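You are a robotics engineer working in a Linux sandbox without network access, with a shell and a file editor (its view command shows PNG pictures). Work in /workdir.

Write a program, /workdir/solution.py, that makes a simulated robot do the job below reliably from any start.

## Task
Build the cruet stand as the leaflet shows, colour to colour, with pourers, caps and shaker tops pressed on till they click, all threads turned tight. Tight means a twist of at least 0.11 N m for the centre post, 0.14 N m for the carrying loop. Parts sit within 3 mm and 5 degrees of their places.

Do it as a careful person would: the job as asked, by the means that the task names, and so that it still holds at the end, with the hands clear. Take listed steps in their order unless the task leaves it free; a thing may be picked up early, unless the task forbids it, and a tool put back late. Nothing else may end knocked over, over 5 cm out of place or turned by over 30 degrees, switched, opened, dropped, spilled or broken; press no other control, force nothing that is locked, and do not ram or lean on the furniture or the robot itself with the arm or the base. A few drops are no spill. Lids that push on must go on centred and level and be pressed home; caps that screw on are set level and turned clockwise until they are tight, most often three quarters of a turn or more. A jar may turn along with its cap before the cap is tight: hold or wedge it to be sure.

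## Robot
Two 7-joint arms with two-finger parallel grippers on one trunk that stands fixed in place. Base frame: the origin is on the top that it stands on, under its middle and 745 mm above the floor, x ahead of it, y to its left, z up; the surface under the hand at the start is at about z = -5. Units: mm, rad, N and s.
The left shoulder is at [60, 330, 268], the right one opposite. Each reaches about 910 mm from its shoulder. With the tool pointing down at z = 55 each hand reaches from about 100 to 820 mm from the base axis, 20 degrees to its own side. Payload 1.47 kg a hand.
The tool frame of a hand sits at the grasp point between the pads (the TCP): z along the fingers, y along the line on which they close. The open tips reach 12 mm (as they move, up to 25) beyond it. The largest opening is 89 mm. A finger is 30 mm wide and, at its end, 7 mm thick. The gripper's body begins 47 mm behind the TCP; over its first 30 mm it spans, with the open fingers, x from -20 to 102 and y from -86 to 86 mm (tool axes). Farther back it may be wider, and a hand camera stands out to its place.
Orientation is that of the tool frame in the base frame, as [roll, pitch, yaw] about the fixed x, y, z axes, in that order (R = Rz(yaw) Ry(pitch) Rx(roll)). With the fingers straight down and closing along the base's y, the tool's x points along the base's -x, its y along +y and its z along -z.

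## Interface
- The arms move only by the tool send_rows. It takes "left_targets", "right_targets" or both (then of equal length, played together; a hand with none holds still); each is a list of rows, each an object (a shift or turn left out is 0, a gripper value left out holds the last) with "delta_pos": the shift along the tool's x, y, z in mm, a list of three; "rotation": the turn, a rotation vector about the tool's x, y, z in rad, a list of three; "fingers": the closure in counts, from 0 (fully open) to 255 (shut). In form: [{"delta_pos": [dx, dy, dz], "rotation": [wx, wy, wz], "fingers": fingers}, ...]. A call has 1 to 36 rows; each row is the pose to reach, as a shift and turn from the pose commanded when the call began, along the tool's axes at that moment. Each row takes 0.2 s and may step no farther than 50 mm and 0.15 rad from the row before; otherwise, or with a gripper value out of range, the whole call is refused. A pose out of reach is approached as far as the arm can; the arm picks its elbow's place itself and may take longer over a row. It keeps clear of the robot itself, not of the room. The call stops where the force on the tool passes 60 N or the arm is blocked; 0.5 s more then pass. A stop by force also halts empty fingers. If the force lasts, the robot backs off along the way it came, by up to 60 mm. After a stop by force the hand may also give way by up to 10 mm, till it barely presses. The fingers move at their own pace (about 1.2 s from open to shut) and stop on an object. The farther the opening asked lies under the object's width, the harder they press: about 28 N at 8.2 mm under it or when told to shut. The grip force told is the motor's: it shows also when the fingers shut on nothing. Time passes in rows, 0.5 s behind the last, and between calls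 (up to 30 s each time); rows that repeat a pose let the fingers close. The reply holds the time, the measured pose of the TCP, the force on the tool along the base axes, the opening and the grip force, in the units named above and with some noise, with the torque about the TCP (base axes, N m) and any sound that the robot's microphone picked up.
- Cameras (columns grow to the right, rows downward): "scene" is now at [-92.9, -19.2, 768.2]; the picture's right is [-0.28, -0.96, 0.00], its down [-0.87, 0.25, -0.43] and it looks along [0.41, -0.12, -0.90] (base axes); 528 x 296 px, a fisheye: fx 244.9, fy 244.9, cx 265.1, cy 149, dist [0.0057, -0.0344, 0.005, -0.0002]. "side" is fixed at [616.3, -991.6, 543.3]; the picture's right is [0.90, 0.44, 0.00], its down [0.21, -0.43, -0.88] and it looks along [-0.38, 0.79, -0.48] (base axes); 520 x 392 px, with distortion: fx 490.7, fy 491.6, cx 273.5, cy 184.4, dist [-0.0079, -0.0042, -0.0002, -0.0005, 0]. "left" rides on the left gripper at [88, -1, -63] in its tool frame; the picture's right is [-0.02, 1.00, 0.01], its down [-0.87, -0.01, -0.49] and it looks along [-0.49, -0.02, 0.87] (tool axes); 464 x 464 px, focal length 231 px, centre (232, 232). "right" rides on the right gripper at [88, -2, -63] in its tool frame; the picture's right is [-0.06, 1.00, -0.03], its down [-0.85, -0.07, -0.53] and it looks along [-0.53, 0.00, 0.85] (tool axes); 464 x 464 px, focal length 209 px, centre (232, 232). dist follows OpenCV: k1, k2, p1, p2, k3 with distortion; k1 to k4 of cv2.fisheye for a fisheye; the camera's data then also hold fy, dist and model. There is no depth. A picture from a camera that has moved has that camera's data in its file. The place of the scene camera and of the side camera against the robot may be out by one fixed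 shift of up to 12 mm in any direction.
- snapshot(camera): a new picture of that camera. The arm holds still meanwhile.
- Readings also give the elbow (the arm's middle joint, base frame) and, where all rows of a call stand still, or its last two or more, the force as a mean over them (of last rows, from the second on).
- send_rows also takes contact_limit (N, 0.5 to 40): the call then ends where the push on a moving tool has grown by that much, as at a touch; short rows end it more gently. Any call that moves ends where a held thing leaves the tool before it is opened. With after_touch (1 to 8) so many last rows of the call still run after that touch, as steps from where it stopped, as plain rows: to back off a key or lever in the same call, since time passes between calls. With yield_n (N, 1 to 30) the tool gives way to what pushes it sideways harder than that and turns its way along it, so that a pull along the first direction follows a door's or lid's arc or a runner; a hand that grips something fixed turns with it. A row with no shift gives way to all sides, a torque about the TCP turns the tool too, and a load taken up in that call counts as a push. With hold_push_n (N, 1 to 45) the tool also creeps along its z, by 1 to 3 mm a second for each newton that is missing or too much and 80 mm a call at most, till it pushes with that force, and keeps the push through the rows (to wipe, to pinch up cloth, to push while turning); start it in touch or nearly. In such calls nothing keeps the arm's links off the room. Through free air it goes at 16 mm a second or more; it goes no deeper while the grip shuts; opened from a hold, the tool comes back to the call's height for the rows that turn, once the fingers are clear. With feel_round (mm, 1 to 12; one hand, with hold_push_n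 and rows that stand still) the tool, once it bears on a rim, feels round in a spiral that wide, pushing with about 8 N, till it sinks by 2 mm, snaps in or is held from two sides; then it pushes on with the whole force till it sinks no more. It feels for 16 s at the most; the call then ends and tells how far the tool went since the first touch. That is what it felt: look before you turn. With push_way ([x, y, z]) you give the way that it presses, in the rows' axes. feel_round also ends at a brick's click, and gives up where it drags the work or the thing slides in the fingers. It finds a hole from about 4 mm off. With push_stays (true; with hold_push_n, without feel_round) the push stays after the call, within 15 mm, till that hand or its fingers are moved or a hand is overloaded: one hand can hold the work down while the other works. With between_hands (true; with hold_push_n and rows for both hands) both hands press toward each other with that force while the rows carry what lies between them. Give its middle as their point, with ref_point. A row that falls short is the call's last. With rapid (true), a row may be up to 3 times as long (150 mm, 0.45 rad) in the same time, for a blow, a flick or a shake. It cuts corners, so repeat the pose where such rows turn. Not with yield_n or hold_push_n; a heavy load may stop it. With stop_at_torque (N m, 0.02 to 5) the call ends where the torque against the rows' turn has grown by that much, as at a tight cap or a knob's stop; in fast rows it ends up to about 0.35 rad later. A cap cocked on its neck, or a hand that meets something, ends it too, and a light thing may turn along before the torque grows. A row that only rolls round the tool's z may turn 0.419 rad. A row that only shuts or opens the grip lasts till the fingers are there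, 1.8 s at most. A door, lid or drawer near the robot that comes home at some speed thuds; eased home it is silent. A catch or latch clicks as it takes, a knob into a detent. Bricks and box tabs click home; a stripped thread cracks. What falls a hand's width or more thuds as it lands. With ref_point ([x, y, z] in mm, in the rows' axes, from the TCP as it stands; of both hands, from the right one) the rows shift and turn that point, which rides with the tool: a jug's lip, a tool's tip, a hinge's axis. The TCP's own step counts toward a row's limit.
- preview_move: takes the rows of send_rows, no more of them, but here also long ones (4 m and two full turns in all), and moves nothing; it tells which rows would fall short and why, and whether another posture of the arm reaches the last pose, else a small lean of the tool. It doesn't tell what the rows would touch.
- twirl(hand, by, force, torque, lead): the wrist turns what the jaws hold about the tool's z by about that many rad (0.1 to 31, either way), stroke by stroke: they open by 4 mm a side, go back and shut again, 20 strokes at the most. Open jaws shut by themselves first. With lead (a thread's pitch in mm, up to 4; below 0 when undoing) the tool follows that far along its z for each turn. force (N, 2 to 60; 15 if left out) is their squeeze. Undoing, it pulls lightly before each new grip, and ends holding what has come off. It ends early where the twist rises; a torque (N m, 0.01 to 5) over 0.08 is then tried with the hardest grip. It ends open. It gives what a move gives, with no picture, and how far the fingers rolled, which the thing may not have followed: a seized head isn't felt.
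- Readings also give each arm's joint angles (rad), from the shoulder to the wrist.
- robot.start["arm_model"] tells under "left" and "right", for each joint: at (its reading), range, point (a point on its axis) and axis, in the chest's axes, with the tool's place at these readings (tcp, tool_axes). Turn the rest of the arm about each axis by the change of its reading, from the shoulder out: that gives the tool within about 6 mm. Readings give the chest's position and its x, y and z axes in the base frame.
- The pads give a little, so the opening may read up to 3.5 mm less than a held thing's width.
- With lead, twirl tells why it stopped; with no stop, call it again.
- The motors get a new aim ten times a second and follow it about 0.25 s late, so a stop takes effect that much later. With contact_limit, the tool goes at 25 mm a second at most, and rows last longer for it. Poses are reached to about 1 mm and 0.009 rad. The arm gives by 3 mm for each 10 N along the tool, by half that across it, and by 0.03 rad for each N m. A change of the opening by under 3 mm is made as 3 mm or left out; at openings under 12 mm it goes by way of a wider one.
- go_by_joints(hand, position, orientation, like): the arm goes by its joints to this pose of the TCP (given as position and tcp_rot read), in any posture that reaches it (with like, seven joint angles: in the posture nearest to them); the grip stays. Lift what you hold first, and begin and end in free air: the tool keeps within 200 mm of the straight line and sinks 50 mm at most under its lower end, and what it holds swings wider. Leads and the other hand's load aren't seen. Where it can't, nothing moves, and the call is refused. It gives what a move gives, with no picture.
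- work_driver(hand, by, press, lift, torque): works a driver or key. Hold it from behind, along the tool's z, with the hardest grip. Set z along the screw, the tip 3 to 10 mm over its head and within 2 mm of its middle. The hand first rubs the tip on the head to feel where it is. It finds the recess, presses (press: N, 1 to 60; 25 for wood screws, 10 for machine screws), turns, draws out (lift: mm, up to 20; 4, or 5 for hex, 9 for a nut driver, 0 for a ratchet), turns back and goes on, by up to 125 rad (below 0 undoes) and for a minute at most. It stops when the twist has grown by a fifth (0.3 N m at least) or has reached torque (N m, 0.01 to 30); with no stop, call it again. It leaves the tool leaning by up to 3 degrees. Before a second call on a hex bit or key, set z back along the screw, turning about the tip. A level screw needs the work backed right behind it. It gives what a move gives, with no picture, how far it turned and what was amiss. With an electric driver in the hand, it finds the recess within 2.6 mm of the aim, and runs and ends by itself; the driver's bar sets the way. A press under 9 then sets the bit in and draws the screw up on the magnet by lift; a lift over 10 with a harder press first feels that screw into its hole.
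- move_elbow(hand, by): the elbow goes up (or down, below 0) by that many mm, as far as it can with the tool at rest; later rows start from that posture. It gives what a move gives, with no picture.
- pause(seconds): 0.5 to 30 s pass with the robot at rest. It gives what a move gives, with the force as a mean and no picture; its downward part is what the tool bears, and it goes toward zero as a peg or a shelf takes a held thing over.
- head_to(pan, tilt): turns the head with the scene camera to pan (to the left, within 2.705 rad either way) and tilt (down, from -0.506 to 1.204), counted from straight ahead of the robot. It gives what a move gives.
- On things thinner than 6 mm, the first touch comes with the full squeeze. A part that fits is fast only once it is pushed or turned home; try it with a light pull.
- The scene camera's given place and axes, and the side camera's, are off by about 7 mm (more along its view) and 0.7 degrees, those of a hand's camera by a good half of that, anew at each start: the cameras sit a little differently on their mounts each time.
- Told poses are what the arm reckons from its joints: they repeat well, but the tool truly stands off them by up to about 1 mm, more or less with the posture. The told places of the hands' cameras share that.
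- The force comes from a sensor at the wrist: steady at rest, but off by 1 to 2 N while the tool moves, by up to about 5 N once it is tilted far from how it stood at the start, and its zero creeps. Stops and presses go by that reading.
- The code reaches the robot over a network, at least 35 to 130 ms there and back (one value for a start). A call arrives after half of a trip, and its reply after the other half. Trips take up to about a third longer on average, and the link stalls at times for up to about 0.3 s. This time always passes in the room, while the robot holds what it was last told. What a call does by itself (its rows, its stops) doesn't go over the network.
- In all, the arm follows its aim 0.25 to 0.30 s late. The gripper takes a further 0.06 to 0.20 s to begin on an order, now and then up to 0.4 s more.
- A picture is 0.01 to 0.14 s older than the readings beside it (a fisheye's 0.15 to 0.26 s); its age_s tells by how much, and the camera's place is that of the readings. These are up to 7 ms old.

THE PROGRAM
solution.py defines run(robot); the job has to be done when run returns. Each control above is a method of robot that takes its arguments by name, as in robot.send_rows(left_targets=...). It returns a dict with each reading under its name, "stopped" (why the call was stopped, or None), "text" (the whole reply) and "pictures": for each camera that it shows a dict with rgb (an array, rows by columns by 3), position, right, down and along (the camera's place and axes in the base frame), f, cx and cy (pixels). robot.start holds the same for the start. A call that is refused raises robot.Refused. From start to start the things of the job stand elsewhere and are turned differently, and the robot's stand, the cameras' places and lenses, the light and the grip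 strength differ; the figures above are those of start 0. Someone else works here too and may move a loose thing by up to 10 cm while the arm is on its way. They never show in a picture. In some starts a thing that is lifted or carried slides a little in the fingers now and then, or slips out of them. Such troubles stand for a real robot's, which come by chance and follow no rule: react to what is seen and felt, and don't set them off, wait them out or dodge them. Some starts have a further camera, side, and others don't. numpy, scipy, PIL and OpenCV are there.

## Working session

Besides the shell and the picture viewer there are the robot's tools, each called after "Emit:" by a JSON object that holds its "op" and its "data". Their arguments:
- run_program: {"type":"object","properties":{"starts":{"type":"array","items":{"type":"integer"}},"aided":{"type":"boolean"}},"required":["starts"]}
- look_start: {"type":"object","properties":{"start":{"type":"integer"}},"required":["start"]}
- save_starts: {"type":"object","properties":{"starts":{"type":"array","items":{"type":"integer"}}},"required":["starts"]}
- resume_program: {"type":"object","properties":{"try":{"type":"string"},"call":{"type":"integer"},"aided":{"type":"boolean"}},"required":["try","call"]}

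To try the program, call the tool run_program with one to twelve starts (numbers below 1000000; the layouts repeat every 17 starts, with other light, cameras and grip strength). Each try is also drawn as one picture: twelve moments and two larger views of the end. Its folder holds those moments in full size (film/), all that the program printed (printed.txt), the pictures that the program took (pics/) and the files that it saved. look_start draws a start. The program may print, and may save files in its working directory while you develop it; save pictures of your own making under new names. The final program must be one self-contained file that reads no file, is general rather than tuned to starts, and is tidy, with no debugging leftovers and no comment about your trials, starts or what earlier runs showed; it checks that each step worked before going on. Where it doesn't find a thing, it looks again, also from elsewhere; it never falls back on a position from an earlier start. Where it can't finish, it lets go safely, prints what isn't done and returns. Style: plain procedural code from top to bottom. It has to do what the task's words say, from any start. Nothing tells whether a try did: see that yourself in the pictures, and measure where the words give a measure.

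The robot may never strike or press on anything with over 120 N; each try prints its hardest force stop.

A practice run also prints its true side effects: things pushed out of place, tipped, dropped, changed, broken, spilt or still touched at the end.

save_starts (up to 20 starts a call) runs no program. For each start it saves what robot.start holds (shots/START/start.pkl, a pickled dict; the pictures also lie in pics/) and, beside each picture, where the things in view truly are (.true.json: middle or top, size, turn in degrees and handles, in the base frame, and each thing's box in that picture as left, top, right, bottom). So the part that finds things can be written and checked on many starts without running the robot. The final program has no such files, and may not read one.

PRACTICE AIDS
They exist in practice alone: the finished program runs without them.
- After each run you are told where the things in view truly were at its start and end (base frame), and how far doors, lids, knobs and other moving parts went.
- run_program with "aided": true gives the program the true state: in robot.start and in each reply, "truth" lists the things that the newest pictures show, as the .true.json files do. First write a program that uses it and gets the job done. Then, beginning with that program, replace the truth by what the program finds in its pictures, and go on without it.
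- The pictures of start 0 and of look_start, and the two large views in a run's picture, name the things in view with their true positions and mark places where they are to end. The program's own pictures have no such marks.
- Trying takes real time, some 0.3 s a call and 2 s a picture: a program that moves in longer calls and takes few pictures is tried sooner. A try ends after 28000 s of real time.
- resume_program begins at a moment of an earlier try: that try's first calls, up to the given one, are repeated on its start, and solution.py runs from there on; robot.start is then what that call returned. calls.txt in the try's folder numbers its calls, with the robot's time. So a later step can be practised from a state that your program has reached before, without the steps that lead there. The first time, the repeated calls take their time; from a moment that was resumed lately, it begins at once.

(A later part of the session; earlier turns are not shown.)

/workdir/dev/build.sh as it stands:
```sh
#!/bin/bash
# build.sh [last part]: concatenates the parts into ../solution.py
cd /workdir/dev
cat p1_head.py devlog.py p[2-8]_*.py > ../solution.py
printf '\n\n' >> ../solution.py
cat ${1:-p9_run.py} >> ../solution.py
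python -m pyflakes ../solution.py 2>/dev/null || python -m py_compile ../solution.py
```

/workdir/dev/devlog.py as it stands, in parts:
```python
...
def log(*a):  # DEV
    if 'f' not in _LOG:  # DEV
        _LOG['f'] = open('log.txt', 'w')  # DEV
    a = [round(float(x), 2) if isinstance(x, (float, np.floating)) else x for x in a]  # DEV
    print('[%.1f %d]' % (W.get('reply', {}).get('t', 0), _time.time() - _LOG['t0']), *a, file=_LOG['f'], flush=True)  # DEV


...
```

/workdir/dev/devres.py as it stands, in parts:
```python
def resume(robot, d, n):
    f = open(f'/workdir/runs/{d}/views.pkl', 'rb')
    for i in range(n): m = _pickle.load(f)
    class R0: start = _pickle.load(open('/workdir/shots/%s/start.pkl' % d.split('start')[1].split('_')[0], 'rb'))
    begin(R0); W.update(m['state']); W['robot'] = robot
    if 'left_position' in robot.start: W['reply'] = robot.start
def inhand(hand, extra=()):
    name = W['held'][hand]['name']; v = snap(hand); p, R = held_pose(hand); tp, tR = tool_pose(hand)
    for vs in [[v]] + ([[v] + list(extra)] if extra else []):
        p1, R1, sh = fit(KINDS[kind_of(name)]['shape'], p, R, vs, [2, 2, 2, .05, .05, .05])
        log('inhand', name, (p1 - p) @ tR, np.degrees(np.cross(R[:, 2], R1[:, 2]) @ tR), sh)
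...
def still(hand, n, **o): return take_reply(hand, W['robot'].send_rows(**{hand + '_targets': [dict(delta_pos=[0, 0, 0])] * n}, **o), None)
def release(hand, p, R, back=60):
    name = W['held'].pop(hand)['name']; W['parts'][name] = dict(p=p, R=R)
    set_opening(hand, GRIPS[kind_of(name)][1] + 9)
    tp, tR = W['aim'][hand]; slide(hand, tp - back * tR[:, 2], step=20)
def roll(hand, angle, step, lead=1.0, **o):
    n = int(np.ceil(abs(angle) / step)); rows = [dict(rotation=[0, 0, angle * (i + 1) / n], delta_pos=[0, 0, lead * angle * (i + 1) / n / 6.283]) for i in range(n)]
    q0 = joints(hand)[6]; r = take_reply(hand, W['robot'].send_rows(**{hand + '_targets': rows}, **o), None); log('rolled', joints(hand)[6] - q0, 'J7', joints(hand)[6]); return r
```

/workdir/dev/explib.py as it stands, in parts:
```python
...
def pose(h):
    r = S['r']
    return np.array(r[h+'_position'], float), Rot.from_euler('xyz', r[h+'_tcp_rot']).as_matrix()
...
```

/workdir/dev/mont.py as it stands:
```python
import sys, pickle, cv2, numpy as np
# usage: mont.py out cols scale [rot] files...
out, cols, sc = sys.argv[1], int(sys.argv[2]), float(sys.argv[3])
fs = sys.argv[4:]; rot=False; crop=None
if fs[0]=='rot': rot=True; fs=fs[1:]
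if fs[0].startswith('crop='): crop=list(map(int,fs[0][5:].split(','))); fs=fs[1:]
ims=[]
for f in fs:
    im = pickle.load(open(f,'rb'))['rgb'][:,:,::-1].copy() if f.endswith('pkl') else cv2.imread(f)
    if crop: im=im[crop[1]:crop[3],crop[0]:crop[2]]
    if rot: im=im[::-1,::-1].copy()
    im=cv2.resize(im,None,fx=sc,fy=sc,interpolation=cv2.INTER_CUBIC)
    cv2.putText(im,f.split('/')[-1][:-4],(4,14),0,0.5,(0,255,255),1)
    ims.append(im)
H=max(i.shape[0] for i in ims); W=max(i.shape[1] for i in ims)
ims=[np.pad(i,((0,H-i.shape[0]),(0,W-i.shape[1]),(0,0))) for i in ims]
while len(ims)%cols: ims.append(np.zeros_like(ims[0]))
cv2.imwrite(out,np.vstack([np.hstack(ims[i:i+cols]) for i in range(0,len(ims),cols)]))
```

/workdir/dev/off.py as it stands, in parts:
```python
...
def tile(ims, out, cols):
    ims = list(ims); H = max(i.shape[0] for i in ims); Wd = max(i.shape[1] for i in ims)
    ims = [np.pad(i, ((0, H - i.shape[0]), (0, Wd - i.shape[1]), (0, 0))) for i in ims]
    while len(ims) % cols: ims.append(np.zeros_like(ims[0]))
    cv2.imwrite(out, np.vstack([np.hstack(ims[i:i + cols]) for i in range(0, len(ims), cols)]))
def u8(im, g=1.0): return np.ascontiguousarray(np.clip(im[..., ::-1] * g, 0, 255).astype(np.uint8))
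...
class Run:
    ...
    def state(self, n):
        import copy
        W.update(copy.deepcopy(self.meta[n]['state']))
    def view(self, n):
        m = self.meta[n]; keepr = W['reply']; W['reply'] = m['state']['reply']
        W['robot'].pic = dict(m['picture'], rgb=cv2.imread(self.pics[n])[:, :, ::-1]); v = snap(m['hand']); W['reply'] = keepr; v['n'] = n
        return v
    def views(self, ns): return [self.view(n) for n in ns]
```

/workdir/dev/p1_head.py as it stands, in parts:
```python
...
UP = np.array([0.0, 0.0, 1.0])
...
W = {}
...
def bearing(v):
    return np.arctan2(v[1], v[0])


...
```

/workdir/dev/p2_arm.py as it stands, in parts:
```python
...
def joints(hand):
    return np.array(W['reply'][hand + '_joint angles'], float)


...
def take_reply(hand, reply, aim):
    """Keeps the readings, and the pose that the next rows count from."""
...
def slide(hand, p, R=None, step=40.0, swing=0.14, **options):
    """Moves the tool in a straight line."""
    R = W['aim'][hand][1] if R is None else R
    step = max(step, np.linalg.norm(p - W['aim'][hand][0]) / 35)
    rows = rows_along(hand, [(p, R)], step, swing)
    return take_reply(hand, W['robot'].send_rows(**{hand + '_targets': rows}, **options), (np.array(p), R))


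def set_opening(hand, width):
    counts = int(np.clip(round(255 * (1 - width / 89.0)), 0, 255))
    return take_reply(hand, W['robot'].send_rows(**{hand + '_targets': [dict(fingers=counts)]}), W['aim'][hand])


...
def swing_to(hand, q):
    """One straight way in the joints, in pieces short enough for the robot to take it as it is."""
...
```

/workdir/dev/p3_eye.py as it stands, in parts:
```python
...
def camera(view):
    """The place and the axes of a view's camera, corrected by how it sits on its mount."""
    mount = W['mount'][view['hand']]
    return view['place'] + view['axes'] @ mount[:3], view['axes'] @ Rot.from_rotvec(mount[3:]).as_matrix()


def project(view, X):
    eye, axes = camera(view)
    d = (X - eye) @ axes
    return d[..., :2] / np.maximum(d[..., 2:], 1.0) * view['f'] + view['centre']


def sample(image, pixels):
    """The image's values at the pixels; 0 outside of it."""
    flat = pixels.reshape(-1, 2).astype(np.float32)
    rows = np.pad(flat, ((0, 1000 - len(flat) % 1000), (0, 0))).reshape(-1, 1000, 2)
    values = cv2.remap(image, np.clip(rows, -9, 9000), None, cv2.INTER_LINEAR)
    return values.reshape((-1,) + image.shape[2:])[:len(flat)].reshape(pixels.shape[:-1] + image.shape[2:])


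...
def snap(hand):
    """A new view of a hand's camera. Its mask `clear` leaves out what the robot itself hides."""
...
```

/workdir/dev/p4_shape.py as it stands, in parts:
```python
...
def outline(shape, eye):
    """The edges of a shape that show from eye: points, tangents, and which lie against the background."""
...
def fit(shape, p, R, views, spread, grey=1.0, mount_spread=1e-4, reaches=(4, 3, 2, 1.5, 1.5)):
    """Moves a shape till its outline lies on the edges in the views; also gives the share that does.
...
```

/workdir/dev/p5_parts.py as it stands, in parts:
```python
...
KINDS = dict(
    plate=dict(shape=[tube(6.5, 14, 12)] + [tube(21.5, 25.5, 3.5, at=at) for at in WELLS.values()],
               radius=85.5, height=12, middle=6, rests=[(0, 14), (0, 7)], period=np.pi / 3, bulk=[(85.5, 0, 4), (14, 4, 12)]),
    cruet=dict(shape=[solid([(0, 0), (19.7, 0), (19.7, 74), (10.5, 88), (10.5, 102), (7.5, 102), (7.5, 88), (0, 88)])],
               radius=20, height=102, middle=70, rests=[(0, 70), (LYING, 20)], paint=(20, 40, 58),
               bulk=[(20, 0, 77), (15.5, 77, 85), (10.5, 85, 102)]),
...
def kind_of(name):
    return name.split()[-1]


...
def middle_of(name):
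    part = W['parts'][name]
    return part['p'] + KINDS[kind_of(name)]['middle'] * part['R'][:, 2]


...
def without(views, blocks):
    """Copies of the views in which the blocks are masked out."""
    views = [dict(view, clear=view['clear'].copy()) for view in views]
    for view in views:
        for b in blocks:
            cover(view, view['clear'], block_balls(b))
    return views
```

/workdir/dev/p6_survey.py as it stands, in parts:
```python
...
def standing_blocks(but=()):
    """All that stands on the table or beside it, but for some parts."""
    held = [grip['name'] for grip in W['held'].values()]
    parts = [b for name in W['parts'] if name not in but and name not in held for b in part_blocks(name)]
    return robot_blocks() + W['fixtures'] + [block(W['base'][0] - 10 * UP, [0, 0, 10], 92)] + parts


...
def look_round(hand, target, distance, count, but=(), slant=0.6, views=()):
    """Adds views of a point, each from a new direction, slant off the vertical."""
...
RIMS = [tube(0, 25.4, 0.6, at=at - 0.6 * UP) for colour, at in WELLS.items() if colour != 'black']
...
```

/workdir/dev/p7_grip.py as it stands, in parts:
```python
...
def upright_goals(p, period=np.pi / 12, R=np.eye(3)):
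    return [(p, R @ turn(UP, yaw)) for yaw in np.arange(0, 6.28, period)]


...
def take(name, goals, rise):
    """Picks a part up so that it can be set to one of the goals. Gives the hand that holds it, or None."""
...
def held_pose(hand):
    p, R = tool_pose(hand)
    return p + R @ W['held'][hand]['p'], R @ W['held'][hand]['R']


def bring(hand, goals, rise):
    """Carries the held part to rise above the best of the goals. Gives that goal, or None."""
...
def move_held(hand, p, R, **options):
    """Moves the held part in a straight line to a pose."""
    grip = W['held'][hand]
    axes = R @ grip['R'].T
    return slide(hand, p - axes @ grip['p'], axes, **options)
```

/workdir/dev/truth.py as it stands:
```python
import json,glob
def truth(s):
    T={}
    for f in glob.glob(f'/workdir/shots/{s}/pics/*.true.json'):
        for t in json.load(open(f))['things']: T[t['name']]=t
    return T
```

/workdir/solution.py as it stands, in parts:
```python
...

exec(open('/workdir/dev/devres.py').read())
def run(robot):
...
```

```bash
cd /workdir; cat > dev/lg <<'EOF'
#!/bin/bash
# lg [dir]: compact log of the newest (or given) run
d=${1:-$(ls -dt /workdir/runs/*/ | head -1)}
sed -e 's/np.float64//g' -e 's/; the commanded pose.*got//' -e 's/; the commanded pose is now the measured one//' -e 's/the force on the tool changed by as much as was asked/touch/' -e 's/ (\(left\|right\) hand)//' -e 's/  */ /g' -e 's/\[ /[/g' -e 's/ \]/]/g' -e 's/^\[\([0-9]*\)[^]]*\]/\1/' $d/log.txt
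EOF
chmod +x dev/lg; ls -dt runs/*/ | head -1; dev/lg | cut -c1-300
```

```text
runs/011_start0/
142 ['stopped', 'text', 't', 'left_position', 'left_tcp_rot', 'left_contact_force', 'left_mean force', 'left_wrist_torque', 'left_width', 'left_grip_force', 'left_joint angles', 'left_elbow', 'right_position', 'right_tcp_rot', 'right_contact_force', 'right_mean force', 'right_wrist_torque', 'right_w
145 . right [286. -157. 127.3] e None F [-0.2 0.1 0.1] T [0. -0.02 0.] w 18.7 0.2
145 rolled -3.77 J7 -2.37
147 . right [286. -157. 127.3] e [0. 0. 0.] F [0.5 2.6 -0.2] T [0.2 0.01 0.] w 12.1 27.9
149 . right [285.8 -157.2 127.1] e None F [0.8 3.5 -0.3] T [0.26 -0.03 0.] w 12.1 27.3
149 rolled 1.26 J7 -1.11
151 . right [285.6 -157.7 126.9] e None F [1.2 1.5 -0.2] T [0.2 0.12 0.] w 12.1 27.7
151 rolled 1.26 J7 0.14
153 . right [285.6 -157.6 126.7] e None F [0.8 2.5 0.2] T [0.29 -0.02 0.01] w 12.1 28.2
153 rolled 1.25 J7 1.4
155 . right [285.8 -157.7 126.5] e None F [0.5 -0.1 0.1] T [0.23 -0.09 0.01] w 12.1 27.8
155 rolled 1.22 J7 2.62
156 . right [285.8 -157.5 127.5] e [0. 0.2 1.] F [0.4 -0.2 0.] T [0.04 0.07 0.] w 21.6 0.1
159 . right [285.6 -157.7 127.3] e None F [0.2 0.2 0.2] T [-0.02 0.04 0.] w 21.6 0.1
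159 rolled -4.82 J7 -2.21
161 . right [285.6 -157.7 127.2] e [0. 0. -0.1] F [0.2 0. 0.2] T [0.09 0.04 0.01] w 12.1 27.6
163 . right [285.6 -158.3 127.] e None F [0. -0.5 0.5] T [0.02 0.08 0.05] w 12.1 28.3
163 rolled 1.26 J7 -0.95
166 . right [286.9 -158.1 127.2] e None F [3. -2.8 0.] T [0.08 0.04 0.14] w 11.5 28.2
166 rolled 1.26 J7 0.31
168 . right [284.5 -158.9 127.2] e None F [-3.1 -3.4 2.3] T [0.02 -0.01 0.17] w 12.1 28.3
168 rolled 1.25 J7 1.55
170 . right [285.7 -157.8 127.5] e None F [-0.3 -0.4 0.] T [0.06 0.03 0.] w 0.0 22.5 stopped in row 7: the held thing left the tool
170 rolled 1.22 J7 2.78
172 . right [285.5 -157.7 127.5] e None F [0.3 -0.2 0.] T [0.04 0.05 -0.01] w 0.0 22.5
173 . right [285. -157.4 127.3] e None F [-4.5 0.8 1.] T [0.03 -0.04 0.06] w 0.0 23.1
173 rolled 0.22 J7 3.0
175 . right [285.1 -157.5 127.3] e None F [-4. 0.8 0.8] T [0.02 -0.03 0.05] w 0.0 22.1
177 . right [285.1 -156.7 127.7] e None F [-4.3 2.9 1.] T [-0.02 -0.04 0.08] w 0.0 23.0
177 rolled 0.07 J7 3.06
179 . right [284.6 -158.2 127.4] e [-0.5 -1.5 -0.3] F [-1.6 -2.6 1.7] T [0.05 0.01 -0.02] w 21.2 0.0
180 . right [284.6 -158.1 127.4] e None F [-1.4 -2.4 1.2] T [0.05 0.01 -0.02] w 21.6 0.0
180 snap 1 right
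183 . right [284.8 -157.6 127.8] e None F [0.2 -0.2 0.1] T [0.05 0.04 0.] w 0.0 23.0 fingers rolled: 0.0 strokes: 0 stopped: the jaws are shut, and hold nothing
183 t: 183.4
left_position: [340.6, 339.4, 450.0]
left_tcp_rot: [-3.14, -0.001, -1.927]
left_contact_force: [0.3, 0.3, 0.1]
left_mean force: [0.29, 0.25, 0.12]
left_wrist_torque: [-0.05, 0.06, -0.01]
left_width: 88.7
left_grip_force: 0.0
left_joint angles: [0.017, -0.562, -0.031, 1.904, -0.014, 1.798, -1.939]
left_elbow: [-52.1, 333.8, 543.8]
right_position: [284.8, -157.6, 127.8]
right_tcp_rot: [-3.127, 0.002, 3.067]
right_contact_force: [0.2, -0.2, 0.1]
right_mean force: [0.17, -0.29, 0.16]
right_wrist_torque: [0.05, 0.04, 0.0]
right_width: 0.0
right_grip_force: 23.0
right_joint angles: [-0.534, -1.168, 1.134, 2.726, 1.005, 1.367, 3.068]
right_elbow: [-140.1, -156.0, 403.0]
chest position: [0.0, 0.1, 268.1]
chest axes: [[1.0, 0.0, 0.0], [0.0, 1.0, 0.0], [0.0, 0.0, 1.0]]
head pan, tilt: [-0.279, 1.127]
fingers rolled: 0.0
strokes: 0
stopped: the jaws are shut, and hold nothing
184 . right [284.7 -157.8 127.7] e [-0.1 -0.2 -0.1] F [-0.4 -1. 0.] T [0.05 0. -0.01] w 20.9 0.2
186 . right [284.4 -157.4 197.8] e [-0.34 -0.83 0.01] F [0.5 -0.4 0.3] T [0.08 0.08 0.] w 20.9 0.0
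188 . right [284.5 -157.2 197.7] e [-0.24 -0.63 -0.09] F [0.4 -0.4 0.2] T [0.08 0.08 0.] w 88.4 0.0
191 . right [310.1 -200.1 166.4] e [0.07 -0.53 -0.12] F [0.2 0.1 -0.1] T [0. 0.05 0.02] w 88.4 0.0
191 snap 2 right
193 . right [327.8 -133.3 166.6] e [-0.06 -0.27 0.08] F [0.8 0.2 0.3] T [-0.01 0.08 -0.03] w 88.4 0.1
193 snap 3 right
193 post [-0.89 1.5 -6.51] base (array([292.25, -158.01, 20.09]), array([[1. , -0.08, -0.],
 [0.08, 1. , -0.],
 [0. , -0. , 1.]]), (0.15691463436701802))
```

```bash
cd /workdir
python dev/mont.py /tmp/m.png 3 0.9 rot runs/010_start0/pics/071_right.png $(ls runs/011_start0/pics/*_right.png | tail -2)
```

```text
(no output)
```

View /tmp/m.png

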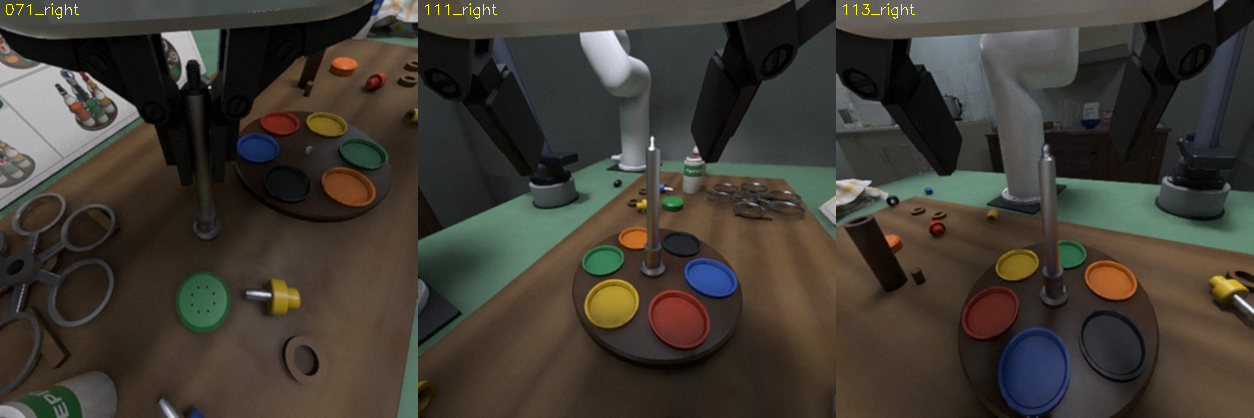

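```bash
cd /workdir/dev; cat >> devres.py <<'EOF'
def put(name, z, rise, period=np.pi/12, at=np.zeros(3), limit=4):
    B, BR = W['base']; goals = upright_goals(B + BR @ at + z * UP, period, BR)
    hand = take(name, goals, rise)
    p, R = bring(hand, goals, rise)
    inhand(hand)
    move_held(hand, p - 4 * UP, R, step=3, contact_limit=limit); log('touch', held_pose(hand)[0] - p)
    snap(hand)
    return hand, p, R
def feel(hand, p, n=10, w=4):
    still(hand, 3, hold_push_n=n, feel_round=w, push_way=(-W['aim'][hand][1][2]).tolist()); log('felt', held_pose(hand)[0] - p)
def check(hand, name, p, R):
    set_opening(hand, 89)
    vs = look_round(hand, middle_of(name), 170, 2, [name], 0.9)
    p1, R1, sh = fit(KINDS[kind_of(name)]['shape'], p, R, vs, [5, 5, 5, .1, .1, .1]); log('check', name, p1 - p, np.degrees(Rot.from_matrix(R1 @ R.T).as_rotvec()), sh, [v['n'] for v in vs])
    b = fit(RIMS, *W['base'], vs, [5, 5, 1, 1e-4, 1e-4, .3], 0.1); log('base', b[0] - W['base'][0], np.degrees(bearing(b[1][:, 0])), b[2])
EOF
cat > e7.py <<'EOF'
exec(open('/workdir/dev/devres.py').read())
def run(robot):
    resume(robot, '010_start0', 29); hand='right'
    for k in ('post','sleeve','shaker','loop','plate','cruet'): KINDS[k]['rests']=KINDS[k]['rests'][:1]
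    log(joints(hand))
    q = joints(hand); q[6] = -2.8; swing_to(hand, q)
    set_opening(hand, 0)
    roll(hand, 5.6, 0.41, 1, stop_at_torque=0.06)
    set_opening(hand, 22); q[6] = -1.5; swing_to(hand, q)
    r = robot.twirl(hand=hand, by=6, force=25, torque=0.16, lead=1); take_reply(hand, r, None); log(joints(hand))
    B = W['base'][0]; p, R = B - 4.6*UP, np.eye(3)
    release(hand, p, R, 70)
    check(hand, 'post', p, R)
    hand, p, R = put('plate', 28.4, 125, np.pi/3)
    if held_pose(hand)[0][2] - p[2] > 5:
        feel(hand, p); move_held(hand, held_pose(hand)[0]*[1,1,0] + (p[2] - 4) * UP, R, step=4, contact_limit=6); log('touch', held_pose(hand)[0] - p)
    W['held'].pop(hand); W['parts']['plate'] = dict(p=p, R=R); set_opening(hand, 40); slide(hand, W['aim'][hand][0] + 130*UP)
    check(hand, 'plate', p, R)
    hand, p, R = put('sleeve', 40.4, 112)
    if held_pose(hand)[0][2] - p[2] > 5:
        feel(hand, p); move_held(hand, held_pose(hand)[0]*[1,1,0] + (p[2] - 4) * UP, R, step=4, contact_limit=6); log('touch', held_pose(hand)[0] - p)
    release(hand, p, R, 60)
    check(hand, 'sleeve', p, R)
    hand, p, R = put('loop', 129.4, 25, np.pi/12)
    if held_pose(hand)[0][2] - p[2] > 5: feel(hand, p)
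    snap(hand)
    release(hand, p, R, 40)
    check(hand, 'loop', p, R)
EOF
./build.sh e7.py
```

```text
(no output)
```

Emit:
{"op": "resume_program", "data": {"try": "010_start0", "call": 65}}

```text
start 0: the program ran to its end; ended at 357 s after 96 calls; force stops 0; side effects: none; picture: runs/012_start0/film.png
truly, at the start (base frame, mm): ring plate middle [413.0, 128.0, 17.0], turned -36.0 degrees; wooden sleeve middle [365.0, -325.0, 48.0], turned 89.0 degrees; soy cruet middle [495.0, -334.0, 54.0], turned -63.0 degrees; vinegar cruet middle [370.0, -596.0, 54.0], turned -5.0 degrees; chilli cruet middle [286.0, 279.0, 54.0], turned -12.0 degrees; sesame cruet middle [419.0, -445.0, 54.0], turned -16.0 degrees; pepper shaker middle [294.0, 144.0, 42.0], turned 29.0 degrees; spice shaker middle [519.0, -486.0, 42.0], turned 120.0 degrees; centre post middle [318.0, -8.0, 75.0], turned -154.0 degrees; carrying loop middle [470.0, -197.0, 12.0], turned -103.0 degrees; black pourer middle [236.0, -595.0, 16.0], turned -125.0 degrees; black spout cap middle [101.0, 128.0, 5.0], turned -81.0 degrees; blue pourer middle [240.0, 105.0, 16.0], turned 180.0 degrees; blue spout cap middle [144.0, -606.0, 4.0], turned 154.0 degrees; red pourer middle [271.0, -379.0, 16.0], turned 69.0 degrees; red spout cap middle [147.0, 275.0, 13.0], turned 70.0 degrees
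truly, at the end (base frame, mm): ring plate middle [288.0, -155.0, 55.0], turned -86.0 degrees; wooden sleeve middle [288.0, -155.0, 106.0], turned 105.0 degrees; soy cruet middle [495.0, -334.0, 54.0], turned -63.0 degrees; vinegar cruet middle [370.0, -596.0, 54.0], turned -5.0 degrees; chilli cruet middle [286.0, 279.0, 54.0], turned -12.0 degrees; sesame cruet middle [419.0, -445.0, 54.0], turned -16.0 degrees; pepper shaker middle [294.0, 144.0, 42.0], turned 29.0 degrees; spice shaker middle [519.0, -486.0, 42.0], turned 120.0 degrees; centre post middle [288.0, -155.0, 87.0], turned 144.0 degrees; carrying loop middle [350.0, -295.0, 12.0], turned 38.0 degrees; black pourer middle [234.0, -594.0, 15.0], turned 160.0 degrees; black spout cap middle [101.0, 128.0, 5.0], turned -81.0 degrees; blue pourer middle [240.0, 103.0, 15.0], turned -92.0 degrees; blue spout cap middle [144.0, -606.0, 4.0], turned 154.0 degrees; red pourer middle [273.0, -380.0, 15.0], turned -23.0 degrees; red spout cap middle [149.0, 274.0, 12.0], turned -37.0 degrees
```

```bash
cd /workdir; dev/lg | grep -v "snap\| w [0-9.]* [0-9.]*$" | cut -c1-400
```

```text
142 [0.12 -0.57 0.57 2.8 0.37 0.89 1.4]
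154 rolled 5.0 J7 2.2
196 . right [286.2 -159.7 127.] e None F [0.1 -0.1 0.] T [0.02 0.03 0.] w 38.9 0.0 fingers rolled: 5.288 strokes: 4 stopped: it turns too hard, or the strokes slip, at about 0.15 N m
196 [-0.1 -0.67 0.78 2.79 0.56 0.95 0.68]
205 check post [0.51 -2.35 0.61] [-0.06 0.18 0.] 0.45 [1, 2]
205 base [2.7 -0.53 2.89] -1.42 0.06
205 grip plate left 0 4.18 4.69 7.04 [0.36 -0.04 0.08 2.61 0.01 0.57 -0.7]
214 measured plate 0.64 0.72 0.47 [412.63 127.87 12.86] [0. 0. 1.] [-0.97 0.46 1.55] [3, 4]
214 grip plate left 0 2.06 2.75 5.73 [0.36 -0.04 0.08 2.62 0.01 0.56 -0.72]
226 held [52.1 -0.14 20.24] [-0. 0. -1.]
232 inhand plate [-0.07 -0.6 1.75] [0.32 -0.05 -0.] 0.41
238 . left [308.8 -111.8 103.2] e [-0.27 -0.92 38.54] F [0.4 -2.6 -1.5] T [0.06 -0.01 0.06] w 27.5 28.3 stopped in row 26: touch
238 touch [-0.16 -1. 34.6]
252 . left [316.9 -106.4 68.3] e None F [-7.5 1.6 9.5] T [-0.34 0.33 -0.4] w 27.5 28.2 the left tool went since the first touch: [7.0, 5.7, -2.2]
252 felt [4.07 6.24 0.38]
253 touch [4.22 5.65 -1.74]
265 check plate [1.46 2.99 0.16] [1.19 0.73 0.24] 0.23 [9, 10]
265 base [-0.55 1.7 0.52] 3.0 0.07
265 grip sleeve right 0 0.0 0.38 1.97 [0.02 -0.43 0. 2.76 0. 0.82 0.02]
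275 measured sleeve 0.77 0.82 0.68 [364.89 -325.31 3.68] [-0. 0. 1.] [0.79 -0.77 0.37] [11, 12]
275 grip sleeve right 0 0.0 0.23 1.87 [-0.04 -0.43 0.06 2.75 0.03 0.82 0.9]
282 held [0.77 -0.82 82.92] [-0. 0. -1.]
286 inhand sleeve [-0.33 -0.35 -0.74] [0.2 -0.78 -0.] 0.66
288 . right [285.5 -157.2 241.6] e [0.27 0.27 102.37] F [-0.1 0. 0.] T [0. 0.03 0.] w 22.9 27.7 stopped in row 7: touch
288 touch [0.33 0.33 98.37]
298 . right [289. -151.5 162.] e None F [0.2 0.1 -0.2] T [-0.01 0.03 0.] w 22.9 28.1 the right tool went since the first touch: [3.3, 5.7, -79.5]
298 felt [4.65 7.04 18.79]
300 . right [289.9 -150.2 144.5] e [0.02 0.23 5.27] F [-0.1 0.3 0.7] T [-0.04 0. 0.] w 22.9 27.8 stopped in row 6: touch
300 touch [5.34 7.71 1.28]
308 check sleeve [2.83 3.85 -1.68] [1.77 -0.23 0.] 0.36 [17, 18]
308 base [1.83 0.41 4.49] 2.66 0.09
308 grip loop right -75 1.0 2.39 3.27 [0.33 -0.08 -0.01 2.66 -1.15 0.26 1.59]
313 measured loop 0.46 0.48 0.34 [496.93 -203.9 19.19] [-0.94 0.2 -0.27] [-1.58 -2.42 -0.66] [19, 20]
313 grip loop right -75 1.91 3.05 4.0 [0.41 -0.05 0.04 2.6 -1.11 0.46 1.64]
323 held [-0.19 -0.68 19.45] [-0.97 0. -0.26]
329 inhand loop [-1.66 -0.04 2.82] [0.2 -3.66 -0.75] 0.37
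331 . right [299.4 -169.9 171.5] e [-0.37 -0.02 21.35] F [0.1 1. 1.8] T [-0.05 -0.06 0.09] w 25.6 28.2 stopped in row 5: touch
331 touch [-0.34 0.01 17.34]
348 . right [300.4 -170.9 170.5] e None F [6. 1.5 8.6] T [0.15 -0.1 -0.01] w 25.6 27.7 the right tool went since the first touch: [0.4, -1.3, -0.7]
348 felt [0.94 -0.65 16.4]
356 check loop [1.41 3.03 0.43] [7.3 -2.2 0.1] 0.16 [26, 27]
356 base [-0.43 -3.31 -3.05] 1.28 0.1
```

```bash
cd /workdir/dev; cat > ov.py <<'EOF'
from off import *
# ov.py run cols scale n n n ... : pictures with the outlines of all known parts (state at that snap)
r=Run(sys.argv[1]); cols=int(sys.argv[2]); sc=float(sys.argv[3]); ims=[]
for a in sys.argv[4:]:
    n=int(a.rstrip('x')); r.state(n); v=r.view(n); im=cv2.resize(u8(255*(v['rgb']/255)**0.7),None,fx=sc,fy=sc,interpolation=cv2.INTER_CUBIC)
    things=[(RIMS,*W['base'])] if 'base' in W else []
    held={g['name']:h for h,g in W['held'].items()}
    for name,part in W['parts'].items(): things.append((KINDS[kind_of(name)]['shape'],)+(held_pose(held[name]) if name in held else (part['p'],part['R'])))
    for shape,p,R in things if not a.endswith('x') else []:
        if (p-camera(v)[0])@camera(v)[1][:,2]<20: continue
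        X,T,o=outline(shape,(camera(v)[0]-p)@R)
        for q in (project(v,X@R.T+p)+0.5)*sc-0.5:
            if abs(q).max()<3000: cv2.circle(im,tuple(np.round(q*4).astype(int)),1,(0,255,0),-1,cv2.LINE_8,2)
    im=np.ascontiguousarray(im[::-1,::-1]); cv2.putText(im,str(n),(4,14),0,0.5,(0,255,255),1); ims.append(im)
tile(ims,'/tmp/m.png',cols)
EOF
python ov.py 012_start0 4 0.9 1 2 7 9 15 23 24 25
```

```text
(no output)
```

View /tmp/m.png

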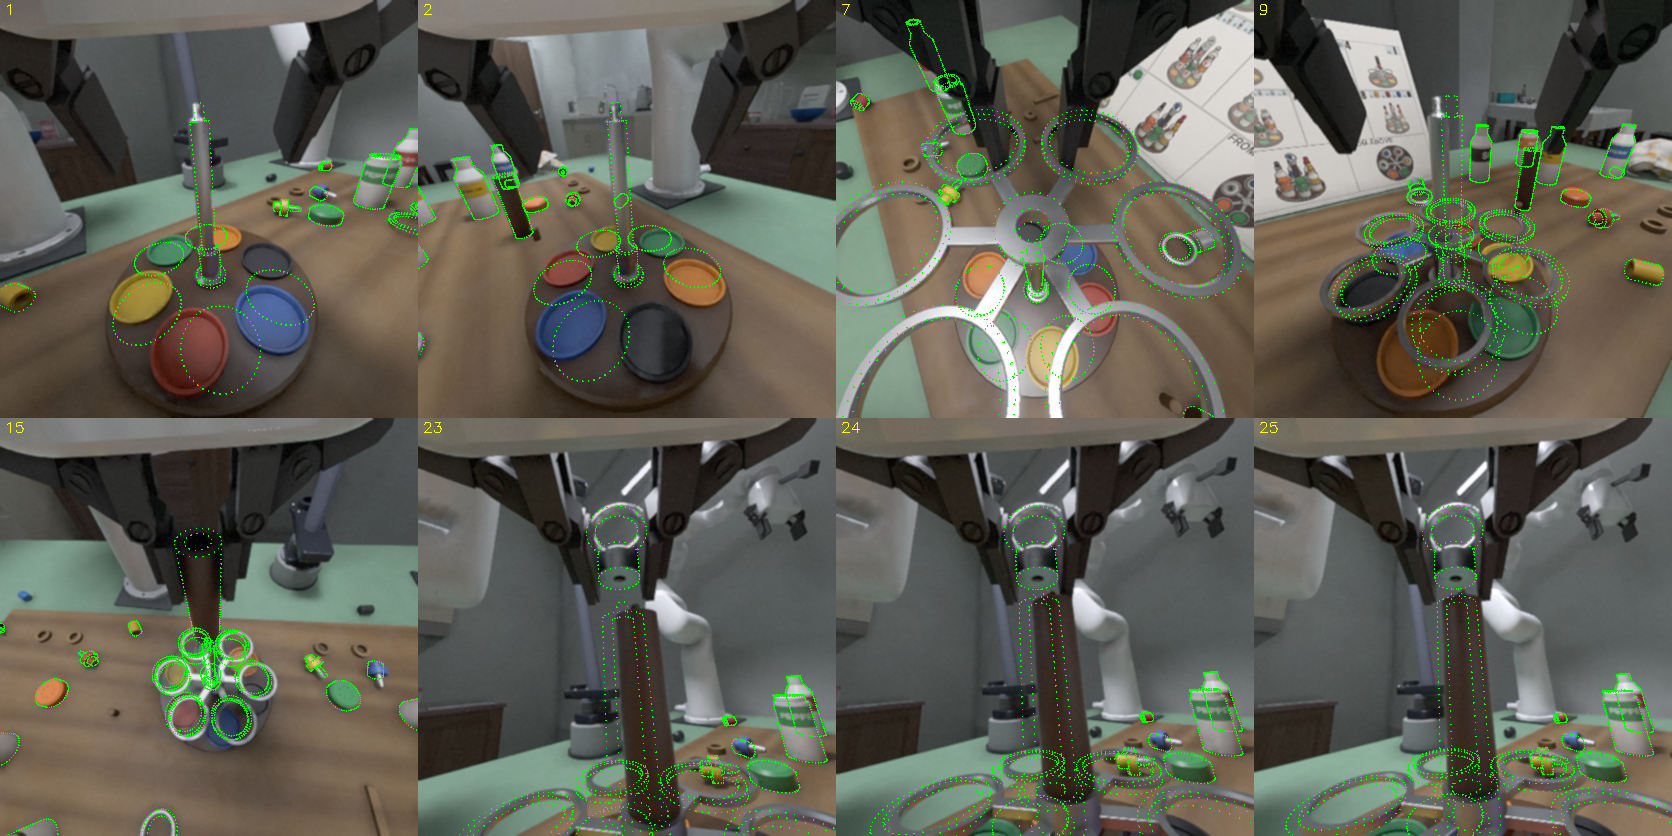

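```bash
cd /workdir/dev
cat > h10.py <<'EOF'
from off import *
r=Run(sys.argv[1]); r.state(21); views=r.views(range(3,21)); ims=[]
W['parts']={n:p for n,p in W['parts'].items() if kind_of(n) in ('plate','shaker','cruet','top')}
vs=without(views,standing_blocks())
for X in ([144,-606,4],[101,128,5]):
    X=np.array([X],float)
    for v0,v in zip(views,vs):
        if sample(v0['clear'],project(v,X))[0]>0.5:
            im=u8(v['rgb'],1.3); im[v['clear']==0,0]=200; cv2.circle(im,tuple(project(v,X)[0].astype(int)),14,(0,0,255),2); cv2.putText(im,'%d %d'%(v['n'],np.linalg.norm(camera(v)[0]-X)),(5,30),0,1,(0,255,255),2); ims.append(cv2.resize(im,None,fx=.5,fy=.5))
tile(ims,'/tmp/m.png',7)
EOF
python h10.py 010_start0
```

```text
(no output)
```

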